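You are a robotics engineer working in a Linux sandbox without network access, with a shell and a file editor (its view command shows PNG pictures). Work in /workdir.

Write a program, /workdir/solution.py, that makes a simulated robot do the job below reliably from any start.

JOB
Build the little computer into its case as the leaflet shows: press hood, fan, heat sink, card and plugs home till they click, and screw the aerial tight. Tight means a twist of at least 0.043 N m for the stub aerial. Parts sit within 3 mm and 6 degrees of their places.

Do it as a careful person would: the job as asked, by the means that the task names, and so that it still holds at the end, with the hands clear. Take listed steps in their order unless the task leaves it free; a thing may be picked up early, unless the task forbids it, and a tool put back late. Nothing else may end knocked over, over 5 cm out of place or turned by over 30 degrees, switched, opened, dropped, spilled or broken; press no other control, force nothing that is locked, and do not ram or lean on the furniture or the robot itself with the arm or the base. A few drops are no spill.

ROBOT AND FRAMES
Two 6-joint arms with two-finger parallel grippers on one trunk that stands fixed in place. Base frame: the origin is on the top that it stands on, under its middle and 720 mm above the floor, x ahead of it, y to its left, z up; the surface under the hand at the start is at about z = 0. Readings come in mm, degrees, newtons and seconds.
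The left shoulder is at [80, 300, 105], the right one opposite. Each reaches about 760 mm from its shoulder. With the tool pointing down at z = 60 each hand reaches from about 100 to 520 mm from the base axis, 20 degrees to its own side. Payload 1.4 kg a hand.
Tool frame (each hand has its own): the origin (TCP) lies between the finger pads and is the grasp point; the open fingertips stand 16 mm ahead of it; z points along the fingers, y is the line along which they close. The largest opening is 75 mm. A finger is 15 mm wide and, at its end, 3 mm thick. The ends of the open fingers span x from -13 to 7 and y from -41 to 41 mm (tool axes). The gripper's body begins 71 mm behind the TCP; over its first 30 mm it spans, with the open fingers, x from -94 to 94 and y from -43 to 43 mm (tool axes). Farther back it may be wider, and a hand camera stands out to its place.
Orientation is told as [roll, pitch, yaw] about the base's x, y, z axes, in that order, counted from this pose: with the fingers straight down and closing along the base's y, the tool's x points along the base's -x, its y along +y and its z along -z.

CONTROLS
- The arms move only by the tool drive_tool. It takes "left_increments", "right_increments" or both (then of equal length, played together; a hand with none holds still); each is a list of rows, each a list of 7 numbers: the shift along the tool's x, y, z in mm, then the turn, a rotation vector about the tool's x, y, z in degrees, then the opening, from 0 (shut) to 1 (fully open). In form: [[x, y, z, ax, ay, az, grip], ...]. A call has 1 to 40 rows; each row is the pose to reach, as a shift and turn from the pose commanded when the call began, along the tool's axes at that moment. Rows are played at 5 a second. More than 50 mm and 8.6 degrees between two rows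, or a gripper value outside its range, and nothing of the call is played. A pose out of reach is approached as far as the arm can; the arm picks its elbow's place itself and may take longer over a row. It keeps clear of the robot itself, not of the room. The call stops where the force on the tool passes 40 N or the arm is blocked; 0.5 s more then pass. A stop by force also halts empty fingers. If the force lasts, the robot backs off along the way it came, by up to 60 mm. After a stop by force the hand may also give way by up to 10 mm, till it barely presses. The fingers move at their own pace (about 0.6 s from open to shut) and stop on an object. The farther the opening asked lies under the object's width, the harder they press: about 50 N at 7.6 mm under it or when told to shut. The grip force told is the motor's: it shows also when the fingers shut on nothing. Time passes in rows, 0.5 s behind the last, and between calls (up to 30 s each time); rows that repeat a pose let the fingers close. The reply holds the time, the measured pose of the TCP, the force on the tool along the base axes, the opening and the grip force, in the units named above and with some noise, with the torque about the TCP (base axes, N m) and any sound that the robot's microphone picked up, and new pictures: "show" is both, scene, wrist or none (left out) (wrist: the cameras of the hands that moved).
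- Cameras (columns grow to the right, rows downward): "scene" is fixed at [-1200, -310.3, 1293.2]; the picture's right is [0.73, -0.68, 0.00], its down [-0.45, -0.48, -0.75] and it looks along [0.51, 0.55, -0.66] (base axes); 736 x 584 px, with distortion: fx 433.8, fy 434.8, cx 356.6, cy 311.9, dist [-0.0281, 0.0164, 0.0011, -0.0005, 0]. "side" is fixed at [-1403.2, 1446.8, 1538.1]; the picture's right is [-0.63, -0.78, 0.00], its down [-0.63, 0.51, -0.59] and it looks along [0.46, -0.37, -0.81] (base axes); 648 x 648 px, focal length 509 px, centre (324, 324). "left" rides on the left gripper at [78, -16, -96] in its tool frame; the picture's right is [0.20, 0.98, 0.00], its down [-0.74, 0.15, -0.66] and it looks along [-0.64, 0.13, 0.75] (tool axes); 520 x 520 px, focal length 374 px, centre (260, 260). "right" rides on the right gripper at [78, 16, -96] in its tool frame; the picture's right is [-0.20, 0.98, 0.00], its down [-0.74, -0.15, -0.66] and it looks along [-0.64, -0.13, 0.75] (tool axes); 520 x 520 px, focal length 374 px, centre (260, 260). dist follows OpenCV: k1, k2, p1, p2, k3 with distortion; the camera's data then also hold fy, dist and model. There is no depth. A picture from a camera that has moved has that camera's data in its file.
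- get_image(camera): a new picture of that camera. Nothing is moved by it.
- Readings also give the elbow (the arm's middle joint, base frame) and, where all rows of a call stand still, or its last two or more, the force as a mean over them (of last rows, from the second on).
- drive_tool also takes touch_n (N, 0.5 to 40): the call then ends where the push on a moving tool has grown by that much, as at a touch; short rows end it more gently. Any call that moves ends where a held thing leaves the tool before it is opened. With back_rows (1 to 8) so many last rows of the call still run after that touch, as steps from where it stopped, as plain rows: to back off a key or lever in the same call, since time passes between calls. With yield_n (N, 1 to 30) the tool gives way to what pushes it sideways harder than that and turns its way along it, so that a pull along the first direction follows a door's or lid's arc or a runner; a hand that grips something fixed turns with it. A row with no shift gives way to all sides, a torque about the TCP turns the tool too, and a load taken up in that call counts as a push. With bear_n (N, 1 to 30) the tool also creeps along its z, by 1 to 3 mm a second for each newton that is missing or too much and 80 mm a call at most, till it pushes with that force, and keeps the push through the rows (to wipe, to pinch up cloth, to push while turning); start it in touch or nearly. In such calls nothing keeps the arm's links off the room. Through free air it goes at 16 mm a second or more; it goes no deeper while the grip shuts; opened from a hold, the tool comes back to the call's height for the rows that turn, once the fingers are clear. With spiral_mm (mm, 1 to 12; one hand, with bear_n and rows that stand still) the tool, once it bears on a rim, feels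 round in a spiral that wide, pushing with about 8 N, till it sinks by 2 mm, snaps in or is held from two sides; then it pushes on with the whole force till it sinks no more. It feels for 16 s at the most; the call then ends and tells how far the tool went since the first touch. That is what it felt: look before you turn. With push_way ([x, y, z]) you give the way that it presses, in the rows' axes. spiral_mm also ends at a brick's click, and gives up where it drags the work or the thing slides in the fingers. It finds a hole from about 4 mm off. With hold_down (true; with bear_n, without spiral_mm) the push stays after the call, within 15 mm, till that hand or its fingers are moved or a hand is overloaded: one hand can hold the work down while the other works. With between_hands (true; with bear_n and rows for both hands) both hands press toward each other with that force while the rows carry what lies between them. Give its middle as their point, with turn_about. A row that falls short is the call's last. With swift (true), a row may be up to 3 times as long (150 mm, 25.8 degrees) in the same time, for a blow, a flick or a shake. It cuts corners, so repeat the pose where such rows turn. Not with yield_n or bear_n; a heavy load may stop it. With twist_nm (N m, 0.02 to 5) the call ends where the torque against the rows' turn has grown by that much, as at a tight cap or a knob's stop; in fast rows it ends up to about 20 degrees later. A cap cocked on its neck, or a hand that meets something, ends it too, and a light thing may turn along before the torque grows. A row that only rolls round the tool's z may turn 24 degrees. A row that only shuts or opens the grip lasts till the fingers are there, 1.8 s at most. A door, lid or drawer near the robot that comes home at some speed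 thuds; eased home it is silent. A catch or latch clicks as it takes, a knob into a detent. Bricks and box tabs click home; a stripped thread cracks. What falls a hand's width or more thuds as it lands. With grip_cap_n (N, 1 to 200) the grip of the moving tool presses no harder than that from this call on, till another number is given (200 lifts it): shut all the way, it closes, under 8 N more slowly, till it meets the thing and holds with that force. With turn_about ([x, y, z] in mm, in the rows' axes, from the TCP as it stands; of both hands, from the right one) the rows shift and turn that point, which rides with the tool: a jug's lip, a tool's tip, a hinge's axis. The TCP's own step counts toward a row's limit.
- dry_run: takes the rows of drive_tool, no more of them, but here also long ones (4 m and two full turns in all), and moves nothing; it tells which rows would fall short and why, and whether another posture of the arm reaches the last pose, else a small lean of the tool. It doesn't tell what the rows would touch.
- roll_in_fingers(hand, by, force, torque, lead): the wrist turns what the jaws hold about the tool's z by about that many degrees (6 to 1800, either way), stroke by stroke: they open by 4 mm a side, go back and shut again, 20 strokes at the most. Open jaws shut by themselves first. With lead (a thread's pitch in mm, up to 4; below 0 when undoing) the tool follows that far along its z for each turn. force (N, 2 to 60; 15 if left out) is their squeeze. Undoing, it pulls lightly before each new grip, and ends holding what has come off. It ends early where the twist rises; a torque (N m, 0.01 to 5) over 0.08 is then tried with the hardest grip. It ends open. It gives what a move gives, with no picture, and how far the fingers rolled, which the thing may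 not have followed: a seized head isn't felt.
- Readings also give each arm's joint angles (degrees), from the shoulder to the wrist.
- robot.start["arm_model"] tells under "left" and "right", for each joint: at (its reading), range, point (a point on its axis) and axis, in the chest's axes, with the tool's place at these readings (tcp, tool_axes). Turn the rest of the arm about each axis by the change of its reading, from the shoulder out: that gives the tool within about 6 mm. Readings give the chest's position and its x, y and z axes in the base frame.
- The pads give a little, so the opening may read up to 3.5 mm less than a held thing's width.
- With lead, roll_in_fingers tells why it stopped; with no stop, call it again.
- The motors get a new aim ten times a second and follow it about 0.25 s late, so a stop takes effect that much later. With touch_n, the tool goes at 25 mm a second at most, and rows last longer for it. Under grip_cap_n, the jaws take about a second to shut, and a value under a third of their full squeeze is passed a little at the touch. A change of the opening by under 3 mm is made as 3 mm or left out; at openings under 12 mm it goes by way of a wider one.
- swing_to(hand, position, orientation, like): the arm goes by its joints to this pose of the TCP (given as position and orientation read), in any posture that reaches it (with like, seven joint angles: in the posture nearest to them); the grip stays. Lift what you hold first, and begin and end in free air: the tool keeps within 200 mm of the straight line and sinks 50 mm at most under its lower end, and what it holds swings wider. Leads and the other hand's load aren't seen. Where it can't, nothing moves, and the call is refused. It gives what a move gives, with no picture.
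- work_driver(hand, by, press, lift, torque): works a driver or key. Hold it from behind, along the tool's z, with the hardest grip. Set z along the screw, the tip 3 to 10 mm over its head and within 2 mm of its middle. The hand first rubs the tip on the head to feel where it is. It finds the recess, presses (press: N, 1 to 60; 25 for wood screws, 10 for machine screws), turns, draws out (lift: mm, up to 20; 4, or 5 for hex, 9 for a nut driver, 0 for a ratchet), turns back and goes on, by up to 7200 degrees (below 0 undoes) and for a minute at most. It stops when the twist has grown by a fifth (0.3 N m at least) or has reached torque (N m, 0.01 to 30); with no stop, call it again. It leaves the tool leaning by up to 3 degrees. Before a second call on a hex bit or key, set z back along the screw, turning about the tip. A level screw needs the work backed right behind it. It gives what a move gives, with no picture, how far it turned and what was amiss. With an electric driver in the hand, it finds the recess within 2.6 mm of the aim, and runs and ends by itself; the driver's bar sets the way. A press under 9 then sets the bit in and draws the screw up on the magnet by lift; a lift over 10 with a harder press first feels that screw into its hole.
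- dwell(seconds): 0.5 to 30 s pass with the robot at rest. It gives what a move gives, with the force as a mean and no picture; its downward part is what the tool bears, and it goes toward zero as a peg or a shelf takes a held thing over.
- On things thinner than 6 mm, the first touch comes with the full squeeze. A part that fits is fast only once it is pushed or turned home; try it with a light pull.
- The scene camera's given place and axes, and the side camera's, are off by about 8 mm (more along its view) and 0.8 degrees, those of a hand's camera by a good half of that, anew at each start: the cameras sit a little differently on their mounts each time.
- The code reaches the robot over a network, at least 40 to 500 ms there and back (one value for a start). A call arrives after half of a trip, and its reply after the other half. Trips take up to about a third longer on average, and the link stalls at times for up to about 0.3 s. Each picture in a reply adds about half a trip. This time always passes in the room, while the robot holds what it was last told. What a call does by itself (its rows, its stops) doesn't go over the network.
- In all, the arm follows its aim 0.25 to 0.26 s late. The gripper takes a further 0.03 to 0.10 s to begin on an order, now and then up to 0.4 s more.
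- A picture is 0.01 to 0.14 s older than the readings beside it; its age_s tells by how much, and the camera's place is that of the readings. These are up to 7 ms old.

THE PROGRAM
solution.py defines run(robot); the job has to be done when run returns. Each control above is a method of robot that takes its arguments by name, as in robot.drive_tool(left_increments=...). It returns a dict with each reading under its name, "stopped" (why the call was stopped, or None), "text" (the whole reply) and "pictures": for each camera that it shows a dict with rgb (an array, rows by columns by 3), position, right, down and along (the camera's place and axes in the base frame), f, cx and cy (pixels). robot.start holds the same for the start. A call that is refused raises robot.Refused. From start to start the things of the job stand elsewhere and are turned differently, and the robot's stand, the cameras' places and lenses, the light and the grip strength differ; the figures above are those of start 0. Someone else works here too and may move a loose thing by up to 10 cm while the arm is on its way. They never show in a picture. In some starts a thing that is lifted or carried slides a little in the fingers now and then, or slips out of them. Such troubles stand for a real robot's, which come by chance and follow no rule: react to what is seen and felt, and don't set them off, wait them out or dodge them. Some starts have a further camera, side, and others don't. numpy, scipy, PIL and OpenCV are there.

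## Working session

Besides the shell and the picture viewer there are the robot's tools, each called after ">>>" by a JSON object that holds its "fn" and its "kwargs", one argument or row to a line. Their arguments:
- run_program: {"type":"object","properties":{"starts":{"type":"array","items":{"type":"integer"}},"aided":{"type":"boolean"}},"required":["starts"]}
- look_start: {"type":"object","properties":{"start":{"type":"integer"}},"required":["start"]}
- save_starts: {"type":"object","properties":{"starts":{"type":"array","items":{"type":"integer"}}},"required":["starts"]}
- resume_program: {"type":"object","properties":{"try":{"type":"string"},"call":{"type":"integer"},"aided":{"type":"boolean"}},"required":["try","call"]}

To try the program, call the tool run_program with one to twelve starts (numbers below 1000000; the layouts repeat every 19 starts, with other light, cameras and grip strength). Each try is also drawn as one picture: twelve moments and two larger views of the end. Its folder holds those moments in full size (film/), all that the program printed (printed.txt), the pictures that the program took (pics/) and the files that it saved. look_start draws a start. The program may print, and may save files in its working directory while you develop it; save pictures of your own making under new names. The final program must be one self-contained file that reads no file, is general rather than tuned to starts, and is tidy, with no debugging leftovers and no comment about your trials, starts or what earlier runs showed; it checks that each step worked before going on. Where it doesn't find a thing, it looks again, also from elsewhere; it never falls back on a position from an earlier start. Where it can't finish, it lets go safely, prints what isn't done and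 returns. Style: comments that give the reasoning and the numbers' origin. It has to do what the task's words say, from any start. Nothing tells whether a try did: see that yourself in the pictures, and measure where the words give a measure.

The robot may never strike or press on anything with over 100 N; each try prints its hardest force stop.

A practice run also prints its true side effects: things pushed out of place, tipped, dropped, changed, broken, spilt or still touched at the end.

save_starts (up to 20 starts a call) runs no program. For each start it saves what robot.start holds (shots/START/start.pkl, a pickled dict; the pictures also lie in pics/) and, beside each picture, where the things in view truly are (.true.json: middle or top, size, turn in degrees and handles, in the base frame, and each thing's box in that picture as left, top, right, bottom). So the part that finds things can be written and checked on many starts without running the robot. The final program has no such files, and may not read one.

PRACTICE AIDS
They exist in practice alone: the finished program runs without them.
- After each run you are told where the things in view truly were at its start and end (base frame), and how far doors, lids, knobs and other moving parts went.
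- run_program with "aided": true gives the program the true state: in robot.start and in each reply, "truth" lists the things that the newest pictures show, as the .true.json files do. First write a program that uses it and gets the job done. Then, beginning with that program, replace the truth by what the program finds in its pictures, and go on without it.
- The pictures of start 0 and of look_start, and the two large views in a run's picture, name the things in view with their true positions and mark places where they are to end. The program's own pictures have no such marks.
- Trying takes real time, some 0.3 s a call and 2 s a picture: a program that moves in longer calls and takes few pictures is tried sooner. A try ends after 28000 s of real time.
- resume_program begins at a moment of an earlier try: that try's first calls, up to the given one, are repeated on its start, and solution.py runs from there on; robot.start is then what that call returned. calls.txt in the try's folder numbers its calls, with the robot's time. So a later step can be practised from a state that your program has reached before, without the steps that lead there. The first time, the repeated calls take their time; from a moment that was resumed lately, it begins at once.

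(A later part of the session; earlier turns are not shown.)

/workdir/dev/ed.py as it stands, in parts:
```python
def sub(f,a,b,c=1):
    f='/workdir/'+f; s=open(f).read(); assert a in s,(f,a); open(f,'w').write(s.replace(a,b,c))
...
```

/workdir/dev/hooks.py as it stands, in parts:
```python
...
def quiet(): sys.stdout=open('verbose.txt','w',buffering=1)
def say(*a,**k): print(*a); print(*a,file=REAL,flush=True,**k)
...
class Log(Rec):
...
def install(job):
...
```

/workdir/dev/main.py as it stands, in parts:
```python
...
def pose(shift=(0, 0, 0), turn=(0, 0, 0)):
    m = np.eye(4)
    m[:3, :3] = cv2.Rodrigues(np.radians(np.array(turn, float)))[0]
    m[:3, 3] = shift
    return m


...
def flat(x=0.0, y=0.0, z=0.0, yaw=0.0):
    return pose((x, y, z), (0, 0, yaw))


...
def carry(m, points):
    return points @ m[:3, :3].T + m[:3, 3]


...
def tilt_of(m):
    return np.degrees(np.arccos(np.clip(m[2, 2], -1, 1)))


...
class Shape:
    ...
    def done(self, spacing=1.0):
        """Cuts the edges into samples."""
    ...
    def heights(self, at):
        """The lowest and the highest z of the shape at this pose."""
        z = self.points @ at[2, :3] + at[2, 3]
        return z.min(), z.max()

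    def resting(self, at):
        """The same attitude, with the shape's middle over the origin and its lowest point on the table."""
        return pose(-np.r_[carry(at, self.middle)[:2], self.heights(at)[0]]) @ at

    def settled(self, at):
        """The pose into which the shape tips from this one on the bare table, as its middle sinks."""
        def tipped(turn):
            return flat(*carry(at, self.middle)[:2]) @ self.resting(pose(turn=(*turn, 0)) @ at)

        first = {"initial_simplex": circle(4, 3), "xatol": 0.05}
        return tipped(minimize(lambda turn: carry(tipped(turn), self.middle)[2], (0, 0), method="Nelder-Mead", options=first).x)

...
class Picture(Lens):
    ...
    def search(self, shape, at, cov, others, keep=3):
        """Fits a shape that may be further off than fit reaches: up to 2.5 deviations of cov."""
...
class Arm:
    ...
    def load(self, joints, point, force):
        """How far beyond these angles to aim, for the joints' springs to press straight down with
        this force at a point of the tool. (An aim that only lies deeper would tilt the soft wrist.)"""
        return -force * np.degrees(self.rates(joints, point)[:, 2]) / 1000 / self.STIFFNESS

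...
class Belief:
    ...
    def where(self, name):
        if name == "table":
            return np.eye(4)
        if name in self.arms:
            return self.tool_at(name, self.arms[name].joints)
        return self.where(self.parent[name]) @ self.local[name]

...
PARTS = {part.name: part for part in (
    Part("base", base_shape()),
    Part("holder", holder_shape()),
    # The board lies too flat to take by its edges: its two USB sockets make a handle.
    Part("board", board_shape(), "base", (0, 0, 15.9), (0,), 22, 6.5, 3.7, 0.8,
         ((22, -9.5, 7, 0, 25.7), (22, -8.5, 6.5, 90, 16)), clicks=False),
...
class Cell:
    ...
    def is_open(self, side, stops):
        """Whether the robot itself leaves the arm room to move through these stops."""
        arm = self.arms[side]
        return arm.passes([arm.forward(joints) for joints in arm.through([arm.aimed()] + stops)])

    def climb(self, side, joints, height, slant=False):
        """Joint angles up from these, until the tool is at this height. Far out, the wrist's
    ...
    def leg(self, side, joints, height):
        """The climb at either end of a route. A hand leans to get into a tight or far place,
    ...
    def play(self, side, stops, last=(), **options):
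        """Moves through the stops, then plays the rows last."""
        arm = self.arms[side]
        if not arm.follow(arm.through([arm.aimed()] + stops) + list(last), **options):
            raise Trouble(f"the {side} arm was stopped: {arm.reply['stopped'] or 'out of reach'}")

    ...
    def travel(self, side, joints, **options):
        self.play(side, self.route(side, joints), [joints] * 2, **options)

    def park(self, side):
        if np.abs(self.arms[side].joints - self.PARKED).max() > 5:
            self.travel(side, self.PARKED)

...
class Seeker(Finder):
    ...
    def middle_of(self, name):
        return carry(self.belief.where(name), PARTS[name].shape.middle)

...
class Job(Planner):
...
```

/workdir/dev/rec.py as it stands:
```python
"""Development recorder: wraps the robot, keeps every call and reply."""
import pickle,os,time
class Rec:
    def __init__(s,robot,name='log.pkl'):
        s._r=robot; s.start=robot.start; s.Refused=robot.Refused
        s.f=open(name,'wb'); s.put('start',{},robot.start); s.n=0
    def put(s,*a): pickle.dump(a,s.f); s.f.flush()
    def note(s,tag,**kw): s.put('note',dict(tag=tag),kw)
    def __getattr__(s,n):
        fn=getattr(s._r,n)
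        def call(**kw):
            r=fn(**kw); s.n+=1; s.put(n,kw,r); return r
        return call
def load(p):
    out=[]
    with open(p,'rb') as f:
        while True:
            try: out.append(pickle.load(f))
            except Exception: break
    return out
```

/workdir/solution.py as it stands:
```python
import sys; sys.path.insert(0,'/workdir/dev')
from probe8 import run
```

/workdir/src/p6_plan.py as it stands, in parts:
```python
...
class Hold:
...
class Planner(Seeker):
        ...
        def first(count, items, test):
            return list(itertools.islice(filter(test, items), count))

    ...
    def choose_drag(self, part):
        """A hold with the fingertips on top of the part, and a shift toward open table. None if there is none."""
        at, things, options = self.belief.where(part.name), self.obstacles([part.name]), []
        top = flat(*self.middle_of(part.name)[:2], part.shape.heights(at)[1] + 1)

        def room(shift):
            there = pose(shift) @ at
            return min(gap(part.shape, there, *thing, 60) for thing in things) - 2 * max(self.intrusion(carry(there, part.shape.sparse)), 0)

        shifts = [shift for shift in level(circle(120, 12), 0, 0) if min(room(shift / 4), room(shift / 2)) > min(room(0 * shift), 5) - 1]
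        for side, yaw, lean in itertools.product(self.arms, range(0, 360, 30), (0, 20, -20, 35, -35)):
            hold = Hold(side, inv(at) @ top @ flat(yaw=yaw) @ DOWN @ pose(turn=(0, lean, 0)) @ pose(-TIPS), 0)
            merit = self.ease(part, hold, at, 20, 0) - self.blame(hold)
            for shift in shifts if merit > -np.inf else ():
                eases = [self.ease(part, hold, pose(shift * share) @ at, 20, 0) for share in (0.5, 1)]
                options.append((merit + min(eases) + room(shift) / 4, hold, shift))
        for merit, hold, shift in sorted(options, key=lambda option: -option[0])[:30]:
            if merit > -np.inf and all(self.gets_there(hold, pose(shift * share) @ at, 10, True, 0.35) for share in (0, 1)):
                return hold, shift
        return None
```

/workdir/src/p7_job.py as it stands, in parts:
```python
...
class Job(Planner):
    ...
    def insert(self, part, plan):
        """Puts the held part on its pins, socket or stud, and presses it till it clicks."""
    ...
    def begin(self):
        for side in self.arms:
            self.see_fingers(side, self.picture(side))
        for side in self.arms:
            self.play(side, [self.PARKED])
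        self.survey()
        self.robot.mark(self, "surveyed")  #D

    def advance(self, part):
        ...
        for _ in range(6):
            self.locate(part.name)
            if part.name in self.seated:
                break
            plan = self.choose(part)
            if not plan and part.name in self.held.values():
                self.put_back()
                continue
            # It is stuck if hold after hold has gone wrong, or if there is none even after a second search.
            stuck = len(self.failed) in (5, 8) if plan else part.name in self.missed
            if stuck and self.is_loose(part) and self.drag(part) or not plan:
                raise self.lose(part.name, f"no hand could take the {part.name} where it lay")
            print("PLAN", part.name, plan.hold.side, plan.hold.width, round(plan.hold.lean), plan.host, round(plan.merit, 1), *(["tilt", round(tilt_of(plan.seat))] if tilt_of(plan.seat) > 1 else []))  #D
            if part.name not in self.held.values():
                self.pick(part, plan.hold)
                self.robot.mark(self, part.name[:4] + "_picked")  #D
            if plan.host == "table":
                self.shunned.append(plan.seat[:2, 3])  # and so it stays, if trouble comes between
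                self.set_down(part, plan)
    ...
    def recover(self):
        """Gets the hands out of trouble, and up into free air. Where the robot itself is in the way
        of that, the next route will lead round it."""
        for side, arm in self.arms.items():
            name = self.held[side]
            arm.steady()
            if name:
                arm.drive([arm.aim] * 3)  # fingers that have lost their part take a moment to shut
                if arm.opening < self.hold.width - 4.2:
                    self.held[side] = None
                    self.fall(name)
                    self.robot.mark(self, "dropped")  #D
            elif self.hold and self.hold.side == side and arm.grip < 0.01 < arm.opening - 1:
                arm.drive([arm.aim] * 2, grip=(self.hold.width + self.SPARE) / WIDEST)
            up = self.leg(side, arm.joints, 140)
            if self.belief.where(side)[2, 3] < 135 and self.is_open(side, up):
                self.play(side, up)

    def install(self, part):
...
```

```bash
cd /workdir; grep -av '^   see\|^   sight' runs/046_start601/verbose.txt | tail -60 | cut -c1-260; cat dev/probe8.py
```

```text
Trouble with the card: no hand could take the card where it lay.
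  spot 2545 [(np.float64(1.7), 0.41, [146.0, -281.0, 5.0], 97), (np.float64(1.5), 0.4, [146.0, -281.0, 4.0], 98)]
  spot 2548 [(np.float64(1.1), 0.44, [238.0, -288.0, 9.0], 3), (np.float64(0.6), 0.45, [246.0, -297.0, -30.0], 8)]
  spot 2551 [(np.float64(1.2), 0.43, [138.0, -99.0, 17.0], 72), (np.float64(0.5), 0.38, [136.0, -96.0, 17.0], 75)]
  spot 2554 [(np.float64(0.0), 0.3, [122.0, -103.0, 15.0], 170), (np.float64(0.0), 0.3, [122.0, -103.0, 15.0], 170)]
  spot 2557 [(np.float64(0.3), 0.34, [242.0, -290.0, 19.0], 16), (np.float64(0.1), 0.33, [253.0, -288.0, -4.0], 4)]
  spot 2560 [(np.float64(1.4), 0.47, [447.0, -233.0, 22.0], 94), (np.float64(1.4), 0.46, [451.0, -233.0, 17.0], 93)]
  spot 2563 [(np.float64(1.8), 0.48, [445.0, -191.0, 3.0], 83), (np.float64(1.7), 0.46, [426.0, -187.0, 28.0], 83)]
  spot 2566 [(np.float64(0.5), 0.35, [439.0, -85.0, 12.0], 59), (np.float64(0.2), 0.32, [437.0, -96.0, 7.0], 70)]
  spot 2569 [(np.float64(0.1), 0.31, [161.0, -3.0, 14.0], 88), (np.float64(0.0), 0.31, [185.0, -4.0, 15.0], 88)]
  spot 2572 [(np.float64(1.8), 0.89, [26.0, 78.0, 19.0], 90), (np.float64(0.9), 0.41, [127.0, -6.0, 19.0], 63)]
  spot 2575 [(np.float64(0.1), 0.32, [157.0, -18.0, 24.0], 162), (np.float64(0.1), 0.32, [154.0, -16.0, 22.0], 164)]
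   [2581 drive_tool t=1836.9] None ["right hand out of reach, approached as far as the arm can: row 15 (row 15: the arm would meet the robot's body; short by 7.0 mm and 0.0 degrees)"]
Trouble with the card: the right arm was stopped: out of reach.
  spot 2589 [(np.float64(1.5), 0.39, [146.0, -280.0, 5.0], 97), (np.float64(1.1), 0.37, [145.0, -280.0, 5.0], 98)]
  spot 2592 [(np.float64(1.5), 0.51, [407.0, -192.0, 43.0], 95), (np.float64(1.5), 0.5, [411.0, -191.0, 40.0], 97)]
  spot 2595 [(np.float64(0.4), 0.34, [142.0, -112.0, 33.0], 174), (np.float64(0.2), 0.33, [141.0, -110.0, 28.0], 163)]
  spot 2598 [(np.float64(0.1), 0.31, [120.0, -105.0, 20.0], 169), (np.float64(0.0), 0.3, [120.0, -106.0, 20.0], 169)]
  spot 2601 [(np.float64(1.0), 0.38, [190.0, -303.0, 32.0], 10), (np.float64(1.0), 0.38, [190.0, -303.0, 30.0], 10)]
  spot 2604 [(np.float64(1.9), 0.48, [462.0, -232.0, 6.0], 90), (np.float64(1.4), 0.47, [445.0, -233.0, 24.0], 94)]
  spot 2607 [(np.float64(1.8), 0.46, [439.0, -188.0, 9.0], 84), (np.float64(1.3), 0.45, [444.0, -189.0, 3.0], 84)]
  spot 2610 [(np.float64(0.6), 0.36, [435.0, -95.0, 9.0], 69), (np.float64(0.3), 0.33, [450.0, -97.0, -4.0], 101)]
  spot 2613 [(np.float64(0.6), 0.37, [160.0, -3.0, 16.0], 88), (np.float64(0.2), 0.32, [130.0, -5.0, 26.0], 87)]
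  spot 2616 [(np.float64(2.3), 0.83, [27.0, 73.0, 16.0], 90), (np.float64(2.2), 0.83, [30.0, 64.0, 25.0], 90)]
  spot 2619 [(np.float64(0.0), 0.3, [-6.0, -12.0, 18.0], 170), (0.0, 0.0, [71.0, -175.0, 187.0], 139)]
  spot 2624 [(np.float64(0.3), 0.33, [207.0, -337.0, 15.0], 17), (0.0, 0.0, [99.0, -291.0, 189.0], 138)]
  spot 2627 [(0.0, 0.0, [201.0, -298.0, 190.0], 140), (np.float64(-0.2), 0.28, [212.0, -336.0, 21.0], 7)]
  spot 2630 [(np.float64(1.3), 0.46, [444.0, -212.0, 28.0], 78), (np.float64(0.3), 0.33, [425.0, -215.0, 23.0], 108)]
SWAY 0.7
PLAN card right 33 10 table -13.8
Trouble with the card: the card is not where it was.
  spot 2776 [(np.float64(3.5), 0.57, [146.0, -281.0, 3.0], 97), (np.float64(3.5), 0.57, [146.0, -281.0, 3.0], 97)]
  spot 2782 [(np.float64(4.9), 0.69, [149.0, -284.0, -1.0], 98), (np.float64(4.9), 0.69, [149.0, -283.0, -1.0], 98)]
  spot 2794 [(np.float64(3.6), 0.59, [146.0, -281.0, 3.0], 98), (np.float64(3.5), 0.59, [146.0, -281.0, 3.0], 98)]
  examined [12. 12. 12.] [(array([ 146., -281.,    3.]), 97), (array([ 149., -284.,   -1.]), 98), (array([ 146., -281.,    3.]), 98)]
FOUND card [ 147. -280.    3.] 97 -0.1 ([140.0, -283.0, 3.0], 97)
SWAY 0.35
PLAN card right 33 126 table -46.3 tilt 97
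  hover [ -4.52   0.56 -83.08  -3.96 -13.24  -1.63] [ 0.16  0.56 -0.45  0.43 -0.14 -0.16]
  hover [ 6.55  3.09 -5.34 -0.48  1.56 -1.05] [ 0.27 -0.13 -1.12  2.3  -1.03 -1.03]
  hover [ 5.22  1.87 -5.49 -0.16  0.93 -0.85] [ 0.48 -0.52 -0.92  2.1  -0.77 -0.58]
  hover [ 5.35  0.99 -5.19 -0.35  0.92 -0.5 ] [ 0.05 -0.74 -0.66  2.07 -0.71 -0.57]
  hover [ 4.74  1.23 -5.32 -0.27  0.92 -0.44] [ 0.13 -0.52 -0.83  2.02 -0.65 -0.5 ]
  hover [ 6.01  0.26 -4.64 -0.01  0.94 -0.84] [ 0.33 -0.79 -0.56  2.08 -0.51 -0.72]
  hover [ 4.96  0.7  -5.11  0.04  0.76 -0.63] [ 0.35 -0.59 -0.8   2.05 -0.4  -0.48]
  hover [ 5.11  1.   -5.32 -0.18  1.13 -0.4 ] [ 0.1  -0.33 -0.88  2.16 -0.61 -0.52]
  hover [ 5.25  0.   -4.73 -0.22  0.94 -0.74] [-0.   -0.63 -0.62  2.   -0.52 -0.88]
  hover [ 6.15 -0.11 -4.28  0.02  1.06 -0.72] [ 0.23 -0.69 -0.5   2.06 -0.41 -0.7 ]
Trouble with the card: the fingers do not get round the card.
Trouble with the card: no free way for the right arm.
Trouble with the card: no free way for the right arm.
Trouble with the card: no free way for the right arm.
Trouble with the card: no free way for the right arm.
Trouble with the card: no free way for the right arm.
Trouble with the card: no free way for the right arm.
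Trouble with the card: no free way for the right arm.
Giving up: the card has failed twelve times.
While clearing the hands: no free way for the right arm.
Not done: the card is not in its place; the hood is not in its place; the fan is not in its place; the aerial is not in its place; the receiver is not in its place; the stick is not in its place; the aerial is not tight.
END 3028 2504.0 861.873705269
"""The job up to the card, with each part dragged first, as if five holds had failed."""
import sys; sys.path.insert(0,'/workdir/dev')
import hooks,main,numpy as np
hooks.STOP_AT=('card_done',)
adv=main.Job.advance; done=set()
def advance(self,part):
    if part.name not in done:
        done.add(part.name); self.failed=[main.Hold('none',np.eye(4),0) for _ in range(5)]
    return adv(self,part)
main.Job.advance=advance
run=hooks.dev_run
```

```bash
cd /workdir; ls dev; cat dev/build.py; ls runs/046_start601 | head -40
```

```text
__pycache__
_e.py
_t.py
_t2.py
arm0.py
ba.py
ba_case base.pkl
ba_case hood.pkl
ba_computer board.pkl
ba_cooling fan.pkl
ba_heat sink.pkl
ba_plug holder.pkl
ba_servo card.pkl
bias.py
build.py
crops.py
drop_names.txt
drops.pkl
drops.py
ed.py
feas.py
final_043.py
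fing.pkl
fing.py
fits.py
hooks.py
kerr.py
kerr2.py
kin.py
lag.py
lay.txt
lg.sh
m1.py
main.py
old_p6.txt
ovs.py
pm.py
probe.py
probe2.py
probe3.py
probe4.py
probe5.py
probe6.py
probe7.py
probe8.py
rec.py
rp.py
rplug.py
seek1.py
seek2.py
shape.py
sheet.py
src_027
src_030
src_038
src_040
src_043
stiff.py
surveys
sv.py
visits.py
viz.py
"""python build.py [dev|final]"""
import glob,sys
src=''.join(open(f).read() for f in sorted(glob.glob('/workdir/src/p*.py')))
open('/workdir/dev/main.py','w').write(src)
mode=sys.argv[1] if len(sys.argv)>1 else ''
if mode=='final':
    open('/workdir/solution.py','w').write(''.join(l for l in src.splitlines(True) if not l.rstrip().endswith('#D')))
if mode=='dev':
    open('/workdir/solution.py','w').write("import sys; sys.path.insert(0,'/workdir/dev')\nfrom hooks import dev_run as run\n")
calls.txt
film
film.png
log.pkl
ov
pics
printed.txt
solution.py
state_091_surveyed.pkl
state_1681_boar_picked.pkl
state_1786_boar_picked.pkl
state_1794_dropped.pkl
state_1836_boar_picked.pkl
state_1861_boar_done.pkl
state_2026_heat_picked.pkl
state_2050_heat_done.pkl
verbose.txt
Run 016: built-in spiral (3 mm, 8 N) does not move the part at all (friction). Misses land flat: fan 5.0, card 5.1, aerial ~6.2, plugs ~10. Radial drift in straight descents = J3/J4 out of step + slip after contact -> final descent by shoulder (J2) alone.
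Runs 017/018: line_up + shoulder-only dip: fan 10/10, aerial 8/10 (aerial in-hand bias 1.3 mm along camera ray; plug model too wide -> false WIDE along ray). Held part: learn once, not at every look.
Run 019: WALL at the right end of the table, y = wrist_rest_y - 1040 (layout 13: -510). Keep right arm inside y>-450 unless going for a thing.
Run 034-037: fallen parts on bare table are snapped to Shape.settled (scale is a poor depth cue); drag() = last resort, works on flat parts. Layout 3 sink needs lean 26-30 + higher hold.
```

```bash
cd /workdir; cat dev/hooks.py; tail -25 runs/046_start601/calls.txt | cut -c1-250
```

```text
"""Development hooks: logs, overlays, truth-based finding."""
import sys,os,time,pickle; sys.path.insert(0,'/workdir/dev')
import main
from viz import *
from rec import Rec
REAL=sys.stdout
def quiet(): sys.stdout=open('verbose.txt','w',buffering=1)
def say(*a,**k): print(*a); print(*a,file=REAL,flush=True,**k)
TRUE={'base':'case base','holder':'plug holder','board':'computer board','heat sink':'heat sink','card':'servo card','hood':'case hood','fan':'cooling fan','aerial':'stub aerial','receiver':'trackball receiver','stick':'memory stick'}
def extra(r): return [l for l in r['text'].split('\n') if not l.startswith(('left_','right_','chest','time','head','stops so far')) and 'joints allow' not in l and 'mean force' not in l]
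def truth_of(r,name):
    for t in r.get('truth') or []:
        if t['name']==TRUE[name]: return t
class Log(Rec):
    def __getattr__(s,n):
        fn=Rec.__getattr__(s,n)
        def call(**kw):
            r=fn(**kw); s.last=r if 'time_s' in r else s.__dict__.get('last',r); s.dry=r['text'] if n=='dry_run' else s.__dict__.get('dry'); e=extra(r) if 'text' in r else []
            if (e and n not in('get_image','dry_run')) or r.get('stopped'): print(f'   [{s.n} {n} t={r.get("time_s")}]',r.get('stopped'),e,flush=True)
            return r
        return call
def install(job):
    os.makedirs('ov',exist_ok=True)
    cls=type(job); see0=cls.see; look0=cls.look
    def see(self,side,picture,name,*a,**k):
        t=time.process_time(); before=self.belief.local[name]
        ok=see0(self,side,picture,name,*a,**k); _,fit,others,at=self.last
        print(f'   see {self.robot.n} {name} {fit.score:.2f} px {fit.pixels:.0f} innov',diff(at,fit.at) if fit.score else None,'own',diff(before,self.belief.local[name]),f'{time.process_time()-t:.2f}s',{True:'',False:'FAIL',None:'HIDDEN'}[ok],flush=True)
        self._items.append((PARTS[name].shape,fit.at if fit.score else at,others)); self._txt+=f'\n{name} {fit.score:.2f}'; self._pic=picture
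        self.robot.note('fit',name=name,side=side,at=fit.at,score=fit.score,info=fit.info,joints=self.arms[side].joints,world=self.belief.where(name))
        return ok
    def look(self,side,*names,**k):
        self._items=[]; self._txt=f'{self.robot.n}'
        out=look0(self,side,*names,**k)
        if self._items: cv2.imwrite(f'ov/{self.robot.n:03d}.jpg',draw(self._pic,self._items,size=760,text=self._txt,pad=25),[1,92])
        return out
    cls.see=see; cls.look=look; job._items=[]; job._txt=''
def save(job,tag):
    rob=job.robot; job.robot=None
    rep={}
    for h,a in job.arms.items(): a.robot=None; rep[h]=a.reply; a.reply=None
    st={k:v for k,v in job.__dict__.items() if k not in('last','_items','_pic')}
    pickle.dump(st,open(f'state_{rob.n:03d}_{tag}.pkl','wb'))
    job.robot=rob
    for h,a in job.arms.items(): a.robot=rob; a.reply=rep[h]
    print('STATE',rob.n,tag,'t',rob.last.get('time_s'),'cpu',round(time.process_time(),1),flush=True)
def restore(robot,path):
    job=Job.__new__(Job); job.__dict__.update(pickle.load(open(path,'rb'))); job.robot=robot
    job.__dict__.setdefault('missed',set()); job.fallen=job.fallen if isinstance(job.fallen,dict) else dict.fromkeys(job.fallen,True)
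    robot.n=int(os.path.basename(path).split('_')[1])
    for a in job.arms.values():
        a.robot=robot; a.reply=dict(robot.start); a.reply['pictures']={}
    robot.last=robot.start
    return job
class Stop(Exception): pass
STOP_AT=()
def mark(self,job,tag):
    save(job,tag)
    if tag in STOP_AT: raise Stop
Log.mark=mark
def spotted(self,search,fit):
    print('  spot',self.n,[(round(search.evidence(f),1),round(f.score,2),carry(search.eye@f.at,search.shape.middle).round().tolist(),round(tilt_of(search.eye@f.at))) for f in search.fits[:2]],flush=True)
    cv2.imwrite(f'ov/{self.n:03d}.jpg',draw(search.picture,[(search.shape,fit.at,search.others)] if fit.score else [],scale=1.5,box=(0,0,520,520),text=f'{self.n} {search.evidence(fit):.1f}'),[1,88])
Log.spotted=spotted
def truth(self,name):
    t=truth_of(self.last,name); return t and (t['centre'],t['tilt'])
Log.truth=truth
def summary():
    L=open('verbose.txt').read().split('\n')
    n=lambda k: sum(l.lstrip().startswith(k) for l in L)
    out=[l[:150] for l in L if l.startswith(('Trouble','Giving','While','Not done','Done'))]
    print('plans',*[(lambda w:w[-5][0]+w[-1])(l.split(' tilt')[0].split())+('T' if 'table' in l else '') for l in L if l.startswith('PLAN')],'| retry',*[l[6:10] for l in L if l.startswith('RETRY')],'| wide',*[l.split()[1][:4] for l in L if l.lstrip().startswith('WIDE')],'|',*out,file=REAL)
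def dev_run(robot):
    quiet(); robot=Log(robot)
    job0=main.Job.__init__
    def init(self,r): job0(self,r); install(self)
    main.Job.__init__=init
    try: main.run(robot)
    except Stop: print('Giving up: stopped for development')
    finally:
        print('END',robot.n,robot.last.get('time_s'),time.process_time(),flush=True); summary()
3004 2433.3 s dry_run
3005 2433.7 s dry_run
3006 2434.0 s dry_run
3007 2434.3 s dry_run
3008 2434.7 s dry_run
3009 2435.1 s dry_run
3010 2435.4 s dry_run
3011 2435.8 s dry_run
3012 2436.1 s dry_run
3013 2436.4 s dry_run
3014 2467.5 s swing_to
3015 2468.5 s swing_to
3016 2468.9 s dry_run
3017 2469.2 s dry_run
3018 2469.6 s dry_run
3019 2469.9 s dry_run
3020 2470.3 s dry_run
3021 2470.6 s dry_run
3022 2470.9 s dry_run
3023 2471.3 s dry_run
3024 2471.6 s dry_run
3025 2472.0 s dry_run
3026 2503.0 s swing_to
3027 2504.0 s swing_to
3028 2504.4 s dry_run
```

View /workdir/runs/046_start601/film.png

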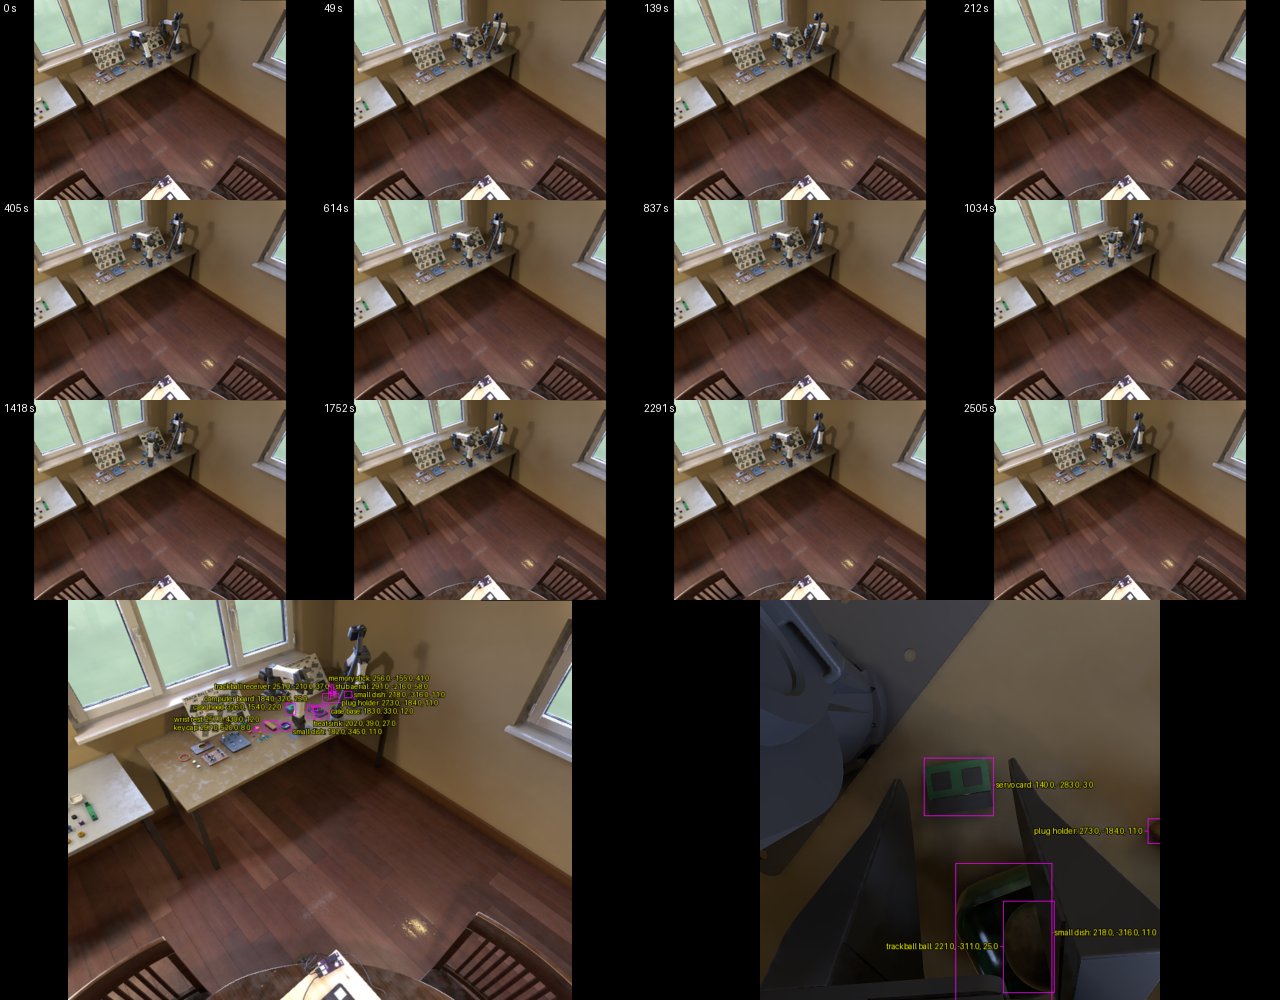

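```bash
cd /workdir/dev; cat > _e.py <<'EOF'
from ed import *
sub('src/p7_job.py','''            up = self.leg(side, arm.joints, 140)
            if self.belief.where(side)[2, 3] < 135 and self.is_open(side, up):
                self.play(side, up)
''','''            if self.belief.where(side)[2, 3] < 135:
                ways = [self.leg(side, arm.joints, 140)] + [self.climb(side, arm.joints, height, slant=True) for height in (140, 100)]
                way = next((way for way in ways if self.is_open(side, way)), None)
                if way:
                    self.play(side, way)
''')
sub('src/p7_job.py','''        """Gets the hands out of trouble, and up into free air. Where the robot itself is in the way
        of that, the next route will lead round it."""''','''        """Gets the hands out of trouble, and up into free air. Where the robot itself is in the way
        of that, they back out along the fingers, or else the next route will lead round it."""''')
sub('src/p7_job.py','''            # It is stuck if hold after hold has gone wrong, or if there is none even after a second search.
            stuck = len(self.failed) in (5, 8) if plan else part.name in self.missed
''','''            # It is stuck if there is no hold even after a second search, or if hold after hold has
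            # gone wrong; but then a card that stands is left so, for dragging would topple it.
            tippy = part.name == "card" and part.name not in self.fallen
            stuck = len(self.failed) in (5, 8) and not tippy if plan else part.name in self.missed
''')
sub('src/p6_plan.py','''        top = flat(*self.middle_of(part.name)[:2], part.shape.heights(at)[1] + 1)
''','''        points = carry(at, part.shape.points)
        crown = points[points[:, 2] > points[:, 2].max() - 2]
        top = flat(*crown.mean(0)[:2], crown[:, 2].max() + 1)
''')
EOF
python _e.py && python build.py dev
cat > _t2.py <<'EOF'
import sys; sys.path.insert(0,'/workdir/dev')
from main import *
import pickle
for n in PARTS:
    p=PARTS[n].shape.points; c=p[p[:,2]>p[:,2].max()-2]; print(n,c.mean(0).round(1),c[:,2].max())
for n in ('card','heat sink','fan','stick','aerial','board','hood'):
    s=PARTS[n].shape; at=s.settled(s.resting(pose(turn=(90,0,0)))); p=carry(at,s.points); c=p[p[:,2]>p[:,2].max()-2]; print('lying',n,round(tilt_of(at)),c.mean(0).round(1),c[:,2].max().round(1), np.median(c[:,2]).round(1))
EOF
python _t2.py; sed -n 1,30p rec.py; cat probe5.py
```

```text
base [-0.  -0.  22.1] 23.0
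holder [  0.  -20.   21.9] 22.0
board [23.6  1.8 15.6] 16.9
heat sink [ 0.  -0.  17.8] 18.0
card [ 0.   0.  24.7] 24.8
hood [-18.   -8.   43.2] 43.8
fan [-0.   0.  14.7] 14.9
aerial [ 0.   0.  91.3] 92.0
receiver [ 0.  -0.  48.8] 49.3
stick [ 0.  -0.  56.8] 57.3
lying card 97 [0.  8.  8.3] 8.8 8.2
lying heat sink 90 [-0. -3. 22.] 22.2 22.2
lying fan 90 [ 0.1 -0.  33.7] 34.0 34.0
lying stick 90 [ 0. -7.  8.] 8.8 8.2
lying aerial 90 [-0.  11.5  9.9] 10.6 9.8
lying board 170 [40.4 -6.9 19.2] 20.1 19.0
lying hood 90 [-0.  -4.7 58.5] 58.7 58.5
"""Development recorder: wraps the robot, keeps every call and reply."""
import pickle,os,time
class Rec:
    def __init__(s,robot,name='log.pkl'):
        s._r=robot; s.start=robot.start; s.Refused=robot.Refused
        s.f=open(name,'wb'); s.put('start',{},robot.start); s.n=0
    def put(s,*a): pickle.dump(a,s.f); s.f.flush()
    def note(s,tag,**kw): s.put('note',dict(tag=tag),kw)
    def __getattr__(s,n):
        fn=getattr(s._r,n)
        def call(**kw):
            r=fn(**kw); s.n+=1; s.put(n,kw,r); return r
        return call
def load(p):
    out=[]
    with open(p,'rb') as f:
        while True:
            try: out.append(pickle.load(f))
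            except Exception: break
    return out
"""The whole job, with the fingers opened in mid-carry once for each of the chosen parts."""
import sys,time,random; sys.path.insert(0,'/workdir/dev')
from hooks import *
NAMES=open('/workdir/dev/drop_names.txt').read().strip().split(',')
def run(robot):
    quiet(); robot=Log(robot); job=Job(robot); install(job); job.begin(); b=job.belief
    todo=set(NAMES); follow0=Arm.follow
    def follow(arm,way,exact=False,**o):
        name=job.held[arm.side]
        if name in todo and len(way)>=8 and not exact and norm(arm.forward(way[-1])[:2,3]-arm.tool[:2,3])>40:
            todo.discard(name); k=random.randint(2,min(len(way)-2,14))
            rows=arm.rows([arm.forward(j) for j in way[:k+3]]); key=arm.side+'_increments'
            for r in rows[key][k:]: r[6]=(job.hold.width+4)/75
            arm.read(robot.drive_tool(**rows)); arm.grip=0; arm.steady(); arm.drive([arm.aim]*3,grip=0)
            print('DROP',name,b.tool_at(arm.side,way[k])[:3,3].round())
            raise Trouble('dropped on purpose')
        return follow0(arm,way,exact,**o)
    Arm.follow=follow; out=[]
    for part in [p for p in PARTS.values() if p.host]:
        n0=robot.n
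        try: job.install(part); out.append(f'{part.name[:4]} ok {robot.n-n0}')
        except Trouble as e:
            print('Giving up:',e); out.append(f'{part.name[:4]} FAIL {robot.n-n0}'); job.finish()
            if part.name=='board' or any(job.held.values()): break
        if part.name=='hood' and 'hood' not in job.seated: break
    job.finish(); print('END',robot.n,robot.last.get('time_s'),time.process_time(),flush=True); say(*out,sep=' | ')
```

```bash
cd /workdir/dev; cat > _e.py <<'EOF'
from ed import *
sub('src/p6_plan.py','''        crown = points[points[:, 2] > points[:, 2].max() - 2]
        top = flat(*crown.mean(0)[:2], crown[:, 2].max() + 1)
''','''        top = pose(points[points[:, 2] > points[:, 2].max() - 2].mean(0) + (0, 0, 1))
''')
EOF
python _e.py && python build.py dev
cat > _t2.py <<'EOF'
import sys,pickle; sys.path.insert(0,'/workdir/dev')
f=open('/workdir/runs/046_start601/log.pkl','rb'); n=0; keep=[]
while True:
    try: a=pickle.load(f)
    except Exception: break
    if a[0] in('note','start'): continue
    n+=1
    if n>2840 and a[0]=='drive_tool': print(n,a[2]['right_position'],a[2]['right_joint angles'],a[2]['right_opening'])
    if n>3017 and a[0]=='dry_run': print(n,a[2]['text'][:300])
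EOF
python _t2.py
```

```text
2911 [177.8, -308.4, 105.8] [-23.3, -11.0, 0.0, 124.7, 82.4, 80.2, 14.0] 47.0
2914 [143.3, -278.0, 45.2] [-18.8, 0.1, 0.0, 138.6, 72.0, 77.6, 16.3] 47.0
2917 [143.4, -279.7, 44.6] [-19.1, -0.3, 0.0, 138.7, 71.8, 78.1, 16.4] 47.0
2920 [142.4, -280.1, 44.4] [-19.5, -0.7, 0.0, 139.0, 71.7, 78.1, 16.3] 47.0
2923 [142.9, -280.3, 44.2] [-19.5, -0.6, 0.0, 138.9, 71.7, 78.1, 16.3] 47.0
2926 [141.1, -280.0, 44.2] [-19.4, -1.1, 0.0, 139.3, 71.6, 78.3, 16.0] 47.0
2929 [142.2, -280.4, 44.1] [-19.4, -0.9, 0.0, 139.1, 71.5, 78.3, 16.2] 47.0
2932 [142.3, -280.2, 44.4] [-19.7, -0.7, 0.0, 139.0, 71.6, 78.0, 16.1] 47.0
2935 [141.3, -280.6, 43.9] [-19.8, -1.2, 0.0, 139.3, 71.5, 78.1, 15.7] 47.0
2938 [140.4, -280.1, 43.9] [-19.7, -1.4, 0.0, 139.5, 71.5, 78.2, 15.8] 47.0
2941 [142.1, -280.0, 43.0] [-19.6, -1.4, 0.0, 139.5, 71.1, 78.0, 15.9] 47.0
3018 right hand would fall short: row 2, 3, 11 (row 2: the arm would meet the robot's body; short by 20.0 mm and 0.0 degrees; no clear posture reaches the last pose from here; it does with the tool turned by [-15.0, -3.0, 0.0] degrees about the base axes)
3019 right hand would fall short: row 2, 3, 14 (row 2: the arm would meet the robot's body; short by 20.0 mm and 0.0 degrees; no clear posture reaches the last pose from here; it does with the tool turned by [-15.0, -3.0, 0.0] degrees about the base axes)
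3020 right hand would fall short: row 2, 3, 4, 5, 6, 7, 8, 10, 11 (row 2: the arm would meet the robot's body; short by 19.0 mm and 0.0 degrees; no clear posture reaches the last pose from here; it does with the tool turned by [-15.0, -3.0, 0.0] degrees about the base axes)
3021 right hand would fall short: row 2, 3, 11 (row 2: the arm would meet the robot's body; short by 19.0 mm and 0.0 degrees; no clear posture reaches the last pose from here; it does with the tool turned by [-15.0, -3.0, 0.0] degrees about the base axes)
3022 right hand would fall short: row 2, 3, 14 (row 2: the arm would meet the robot's body; short by 19.0 mm and 0.0 degrees; no clear posture reaches the last pose from here; it does with the tool turned by [-15.0, -3.0, 0.0] degrees about the base axes)
3023 right hand would fall short: row 2, 3, 4, 5, 6, 7, 8, 9, 10, 11, 12, 13 (row 2: the arm would meet the robot's body; short by 19.0 mm and 0.0 degrees; no clear posture reaches the last pose from here; it does with the tool turned by [-15.0, -3.0, 0.0] degrees about the base axes)
3024 right hand would fall short: row 2, 3, 12, 13, 14 (row 2: the arm would meet the robot's body; short by 19.0 mm and 0.0 degrees; no clear posture reaches the last pose from here; it does with the tool turned by [-15.0, -3.0, 0.0] degrees about the base axes)
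3025 right hand would fall short: row 2, 3, 14, 15, 16 (row 2: the arm would meet the robot's body; short by 19.0 mm and 0.0 degrees; no clear posture reaches the last pose from here; it does with the tool turned by [-15.0, -3.0, 0.0] degrees about the base axes)
3028 right hand would fall short: row 3 (row 3: the arm would meet the robot's body; short by 17.0 mm and 0.0 degrees; no clear posture reaches the last pose from here)
```

```bash
cd /workdir/dev; cat > probe9.py <<'EOF'
"""601: the way out of a cramped pose; others: board and sink dragged first."""
import sys,os; sys.path.insert(0,'/workdir/dev')
import hooks,main,numpy as np
if os.getcwd().endswith('601'):
    from hooks import *
    def run(robot):
        quiet(); robot=Log(robot); job=Job(robot); install(job); job.begin()
        job.park('left')
        job.travel('right',np.array([-23.3,-11,124.7,82.4,80.2,14]),grip=47/75)
        job.play('right',[np.array([-19.6,-1.4,139.5,71.1,78,15.9])]*3)
        say('at',job.arms['right'].joints.round(1))
        job.recover(); say('recovered',job.arms['right'].joints.round(1),job.arms['right'].tool[:3,3].round())
        try: job.park('right')
        except Trouble as e: say(e)
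        say('parked',job.arms['right'].joints.round(1))
else:
    hooks.STOP_AT=('heat_done',)
    adv=main.Job.advance; done=set()
    def advance(self,part):
        if part.name not in done:
            done.add(part.name); self.failed=[main.Hold('none',np.eye(4),0) for _ in range(5)]
        return adv(self,part)
    main.Job.advance=advance
    run=hooks.dev_run
EOF
cd ..; printf "import sys; sys.path.insert(0,'/workdir/dev')\nfrom probe9 import run\n" > solution.py
```

```text
(no output)
```

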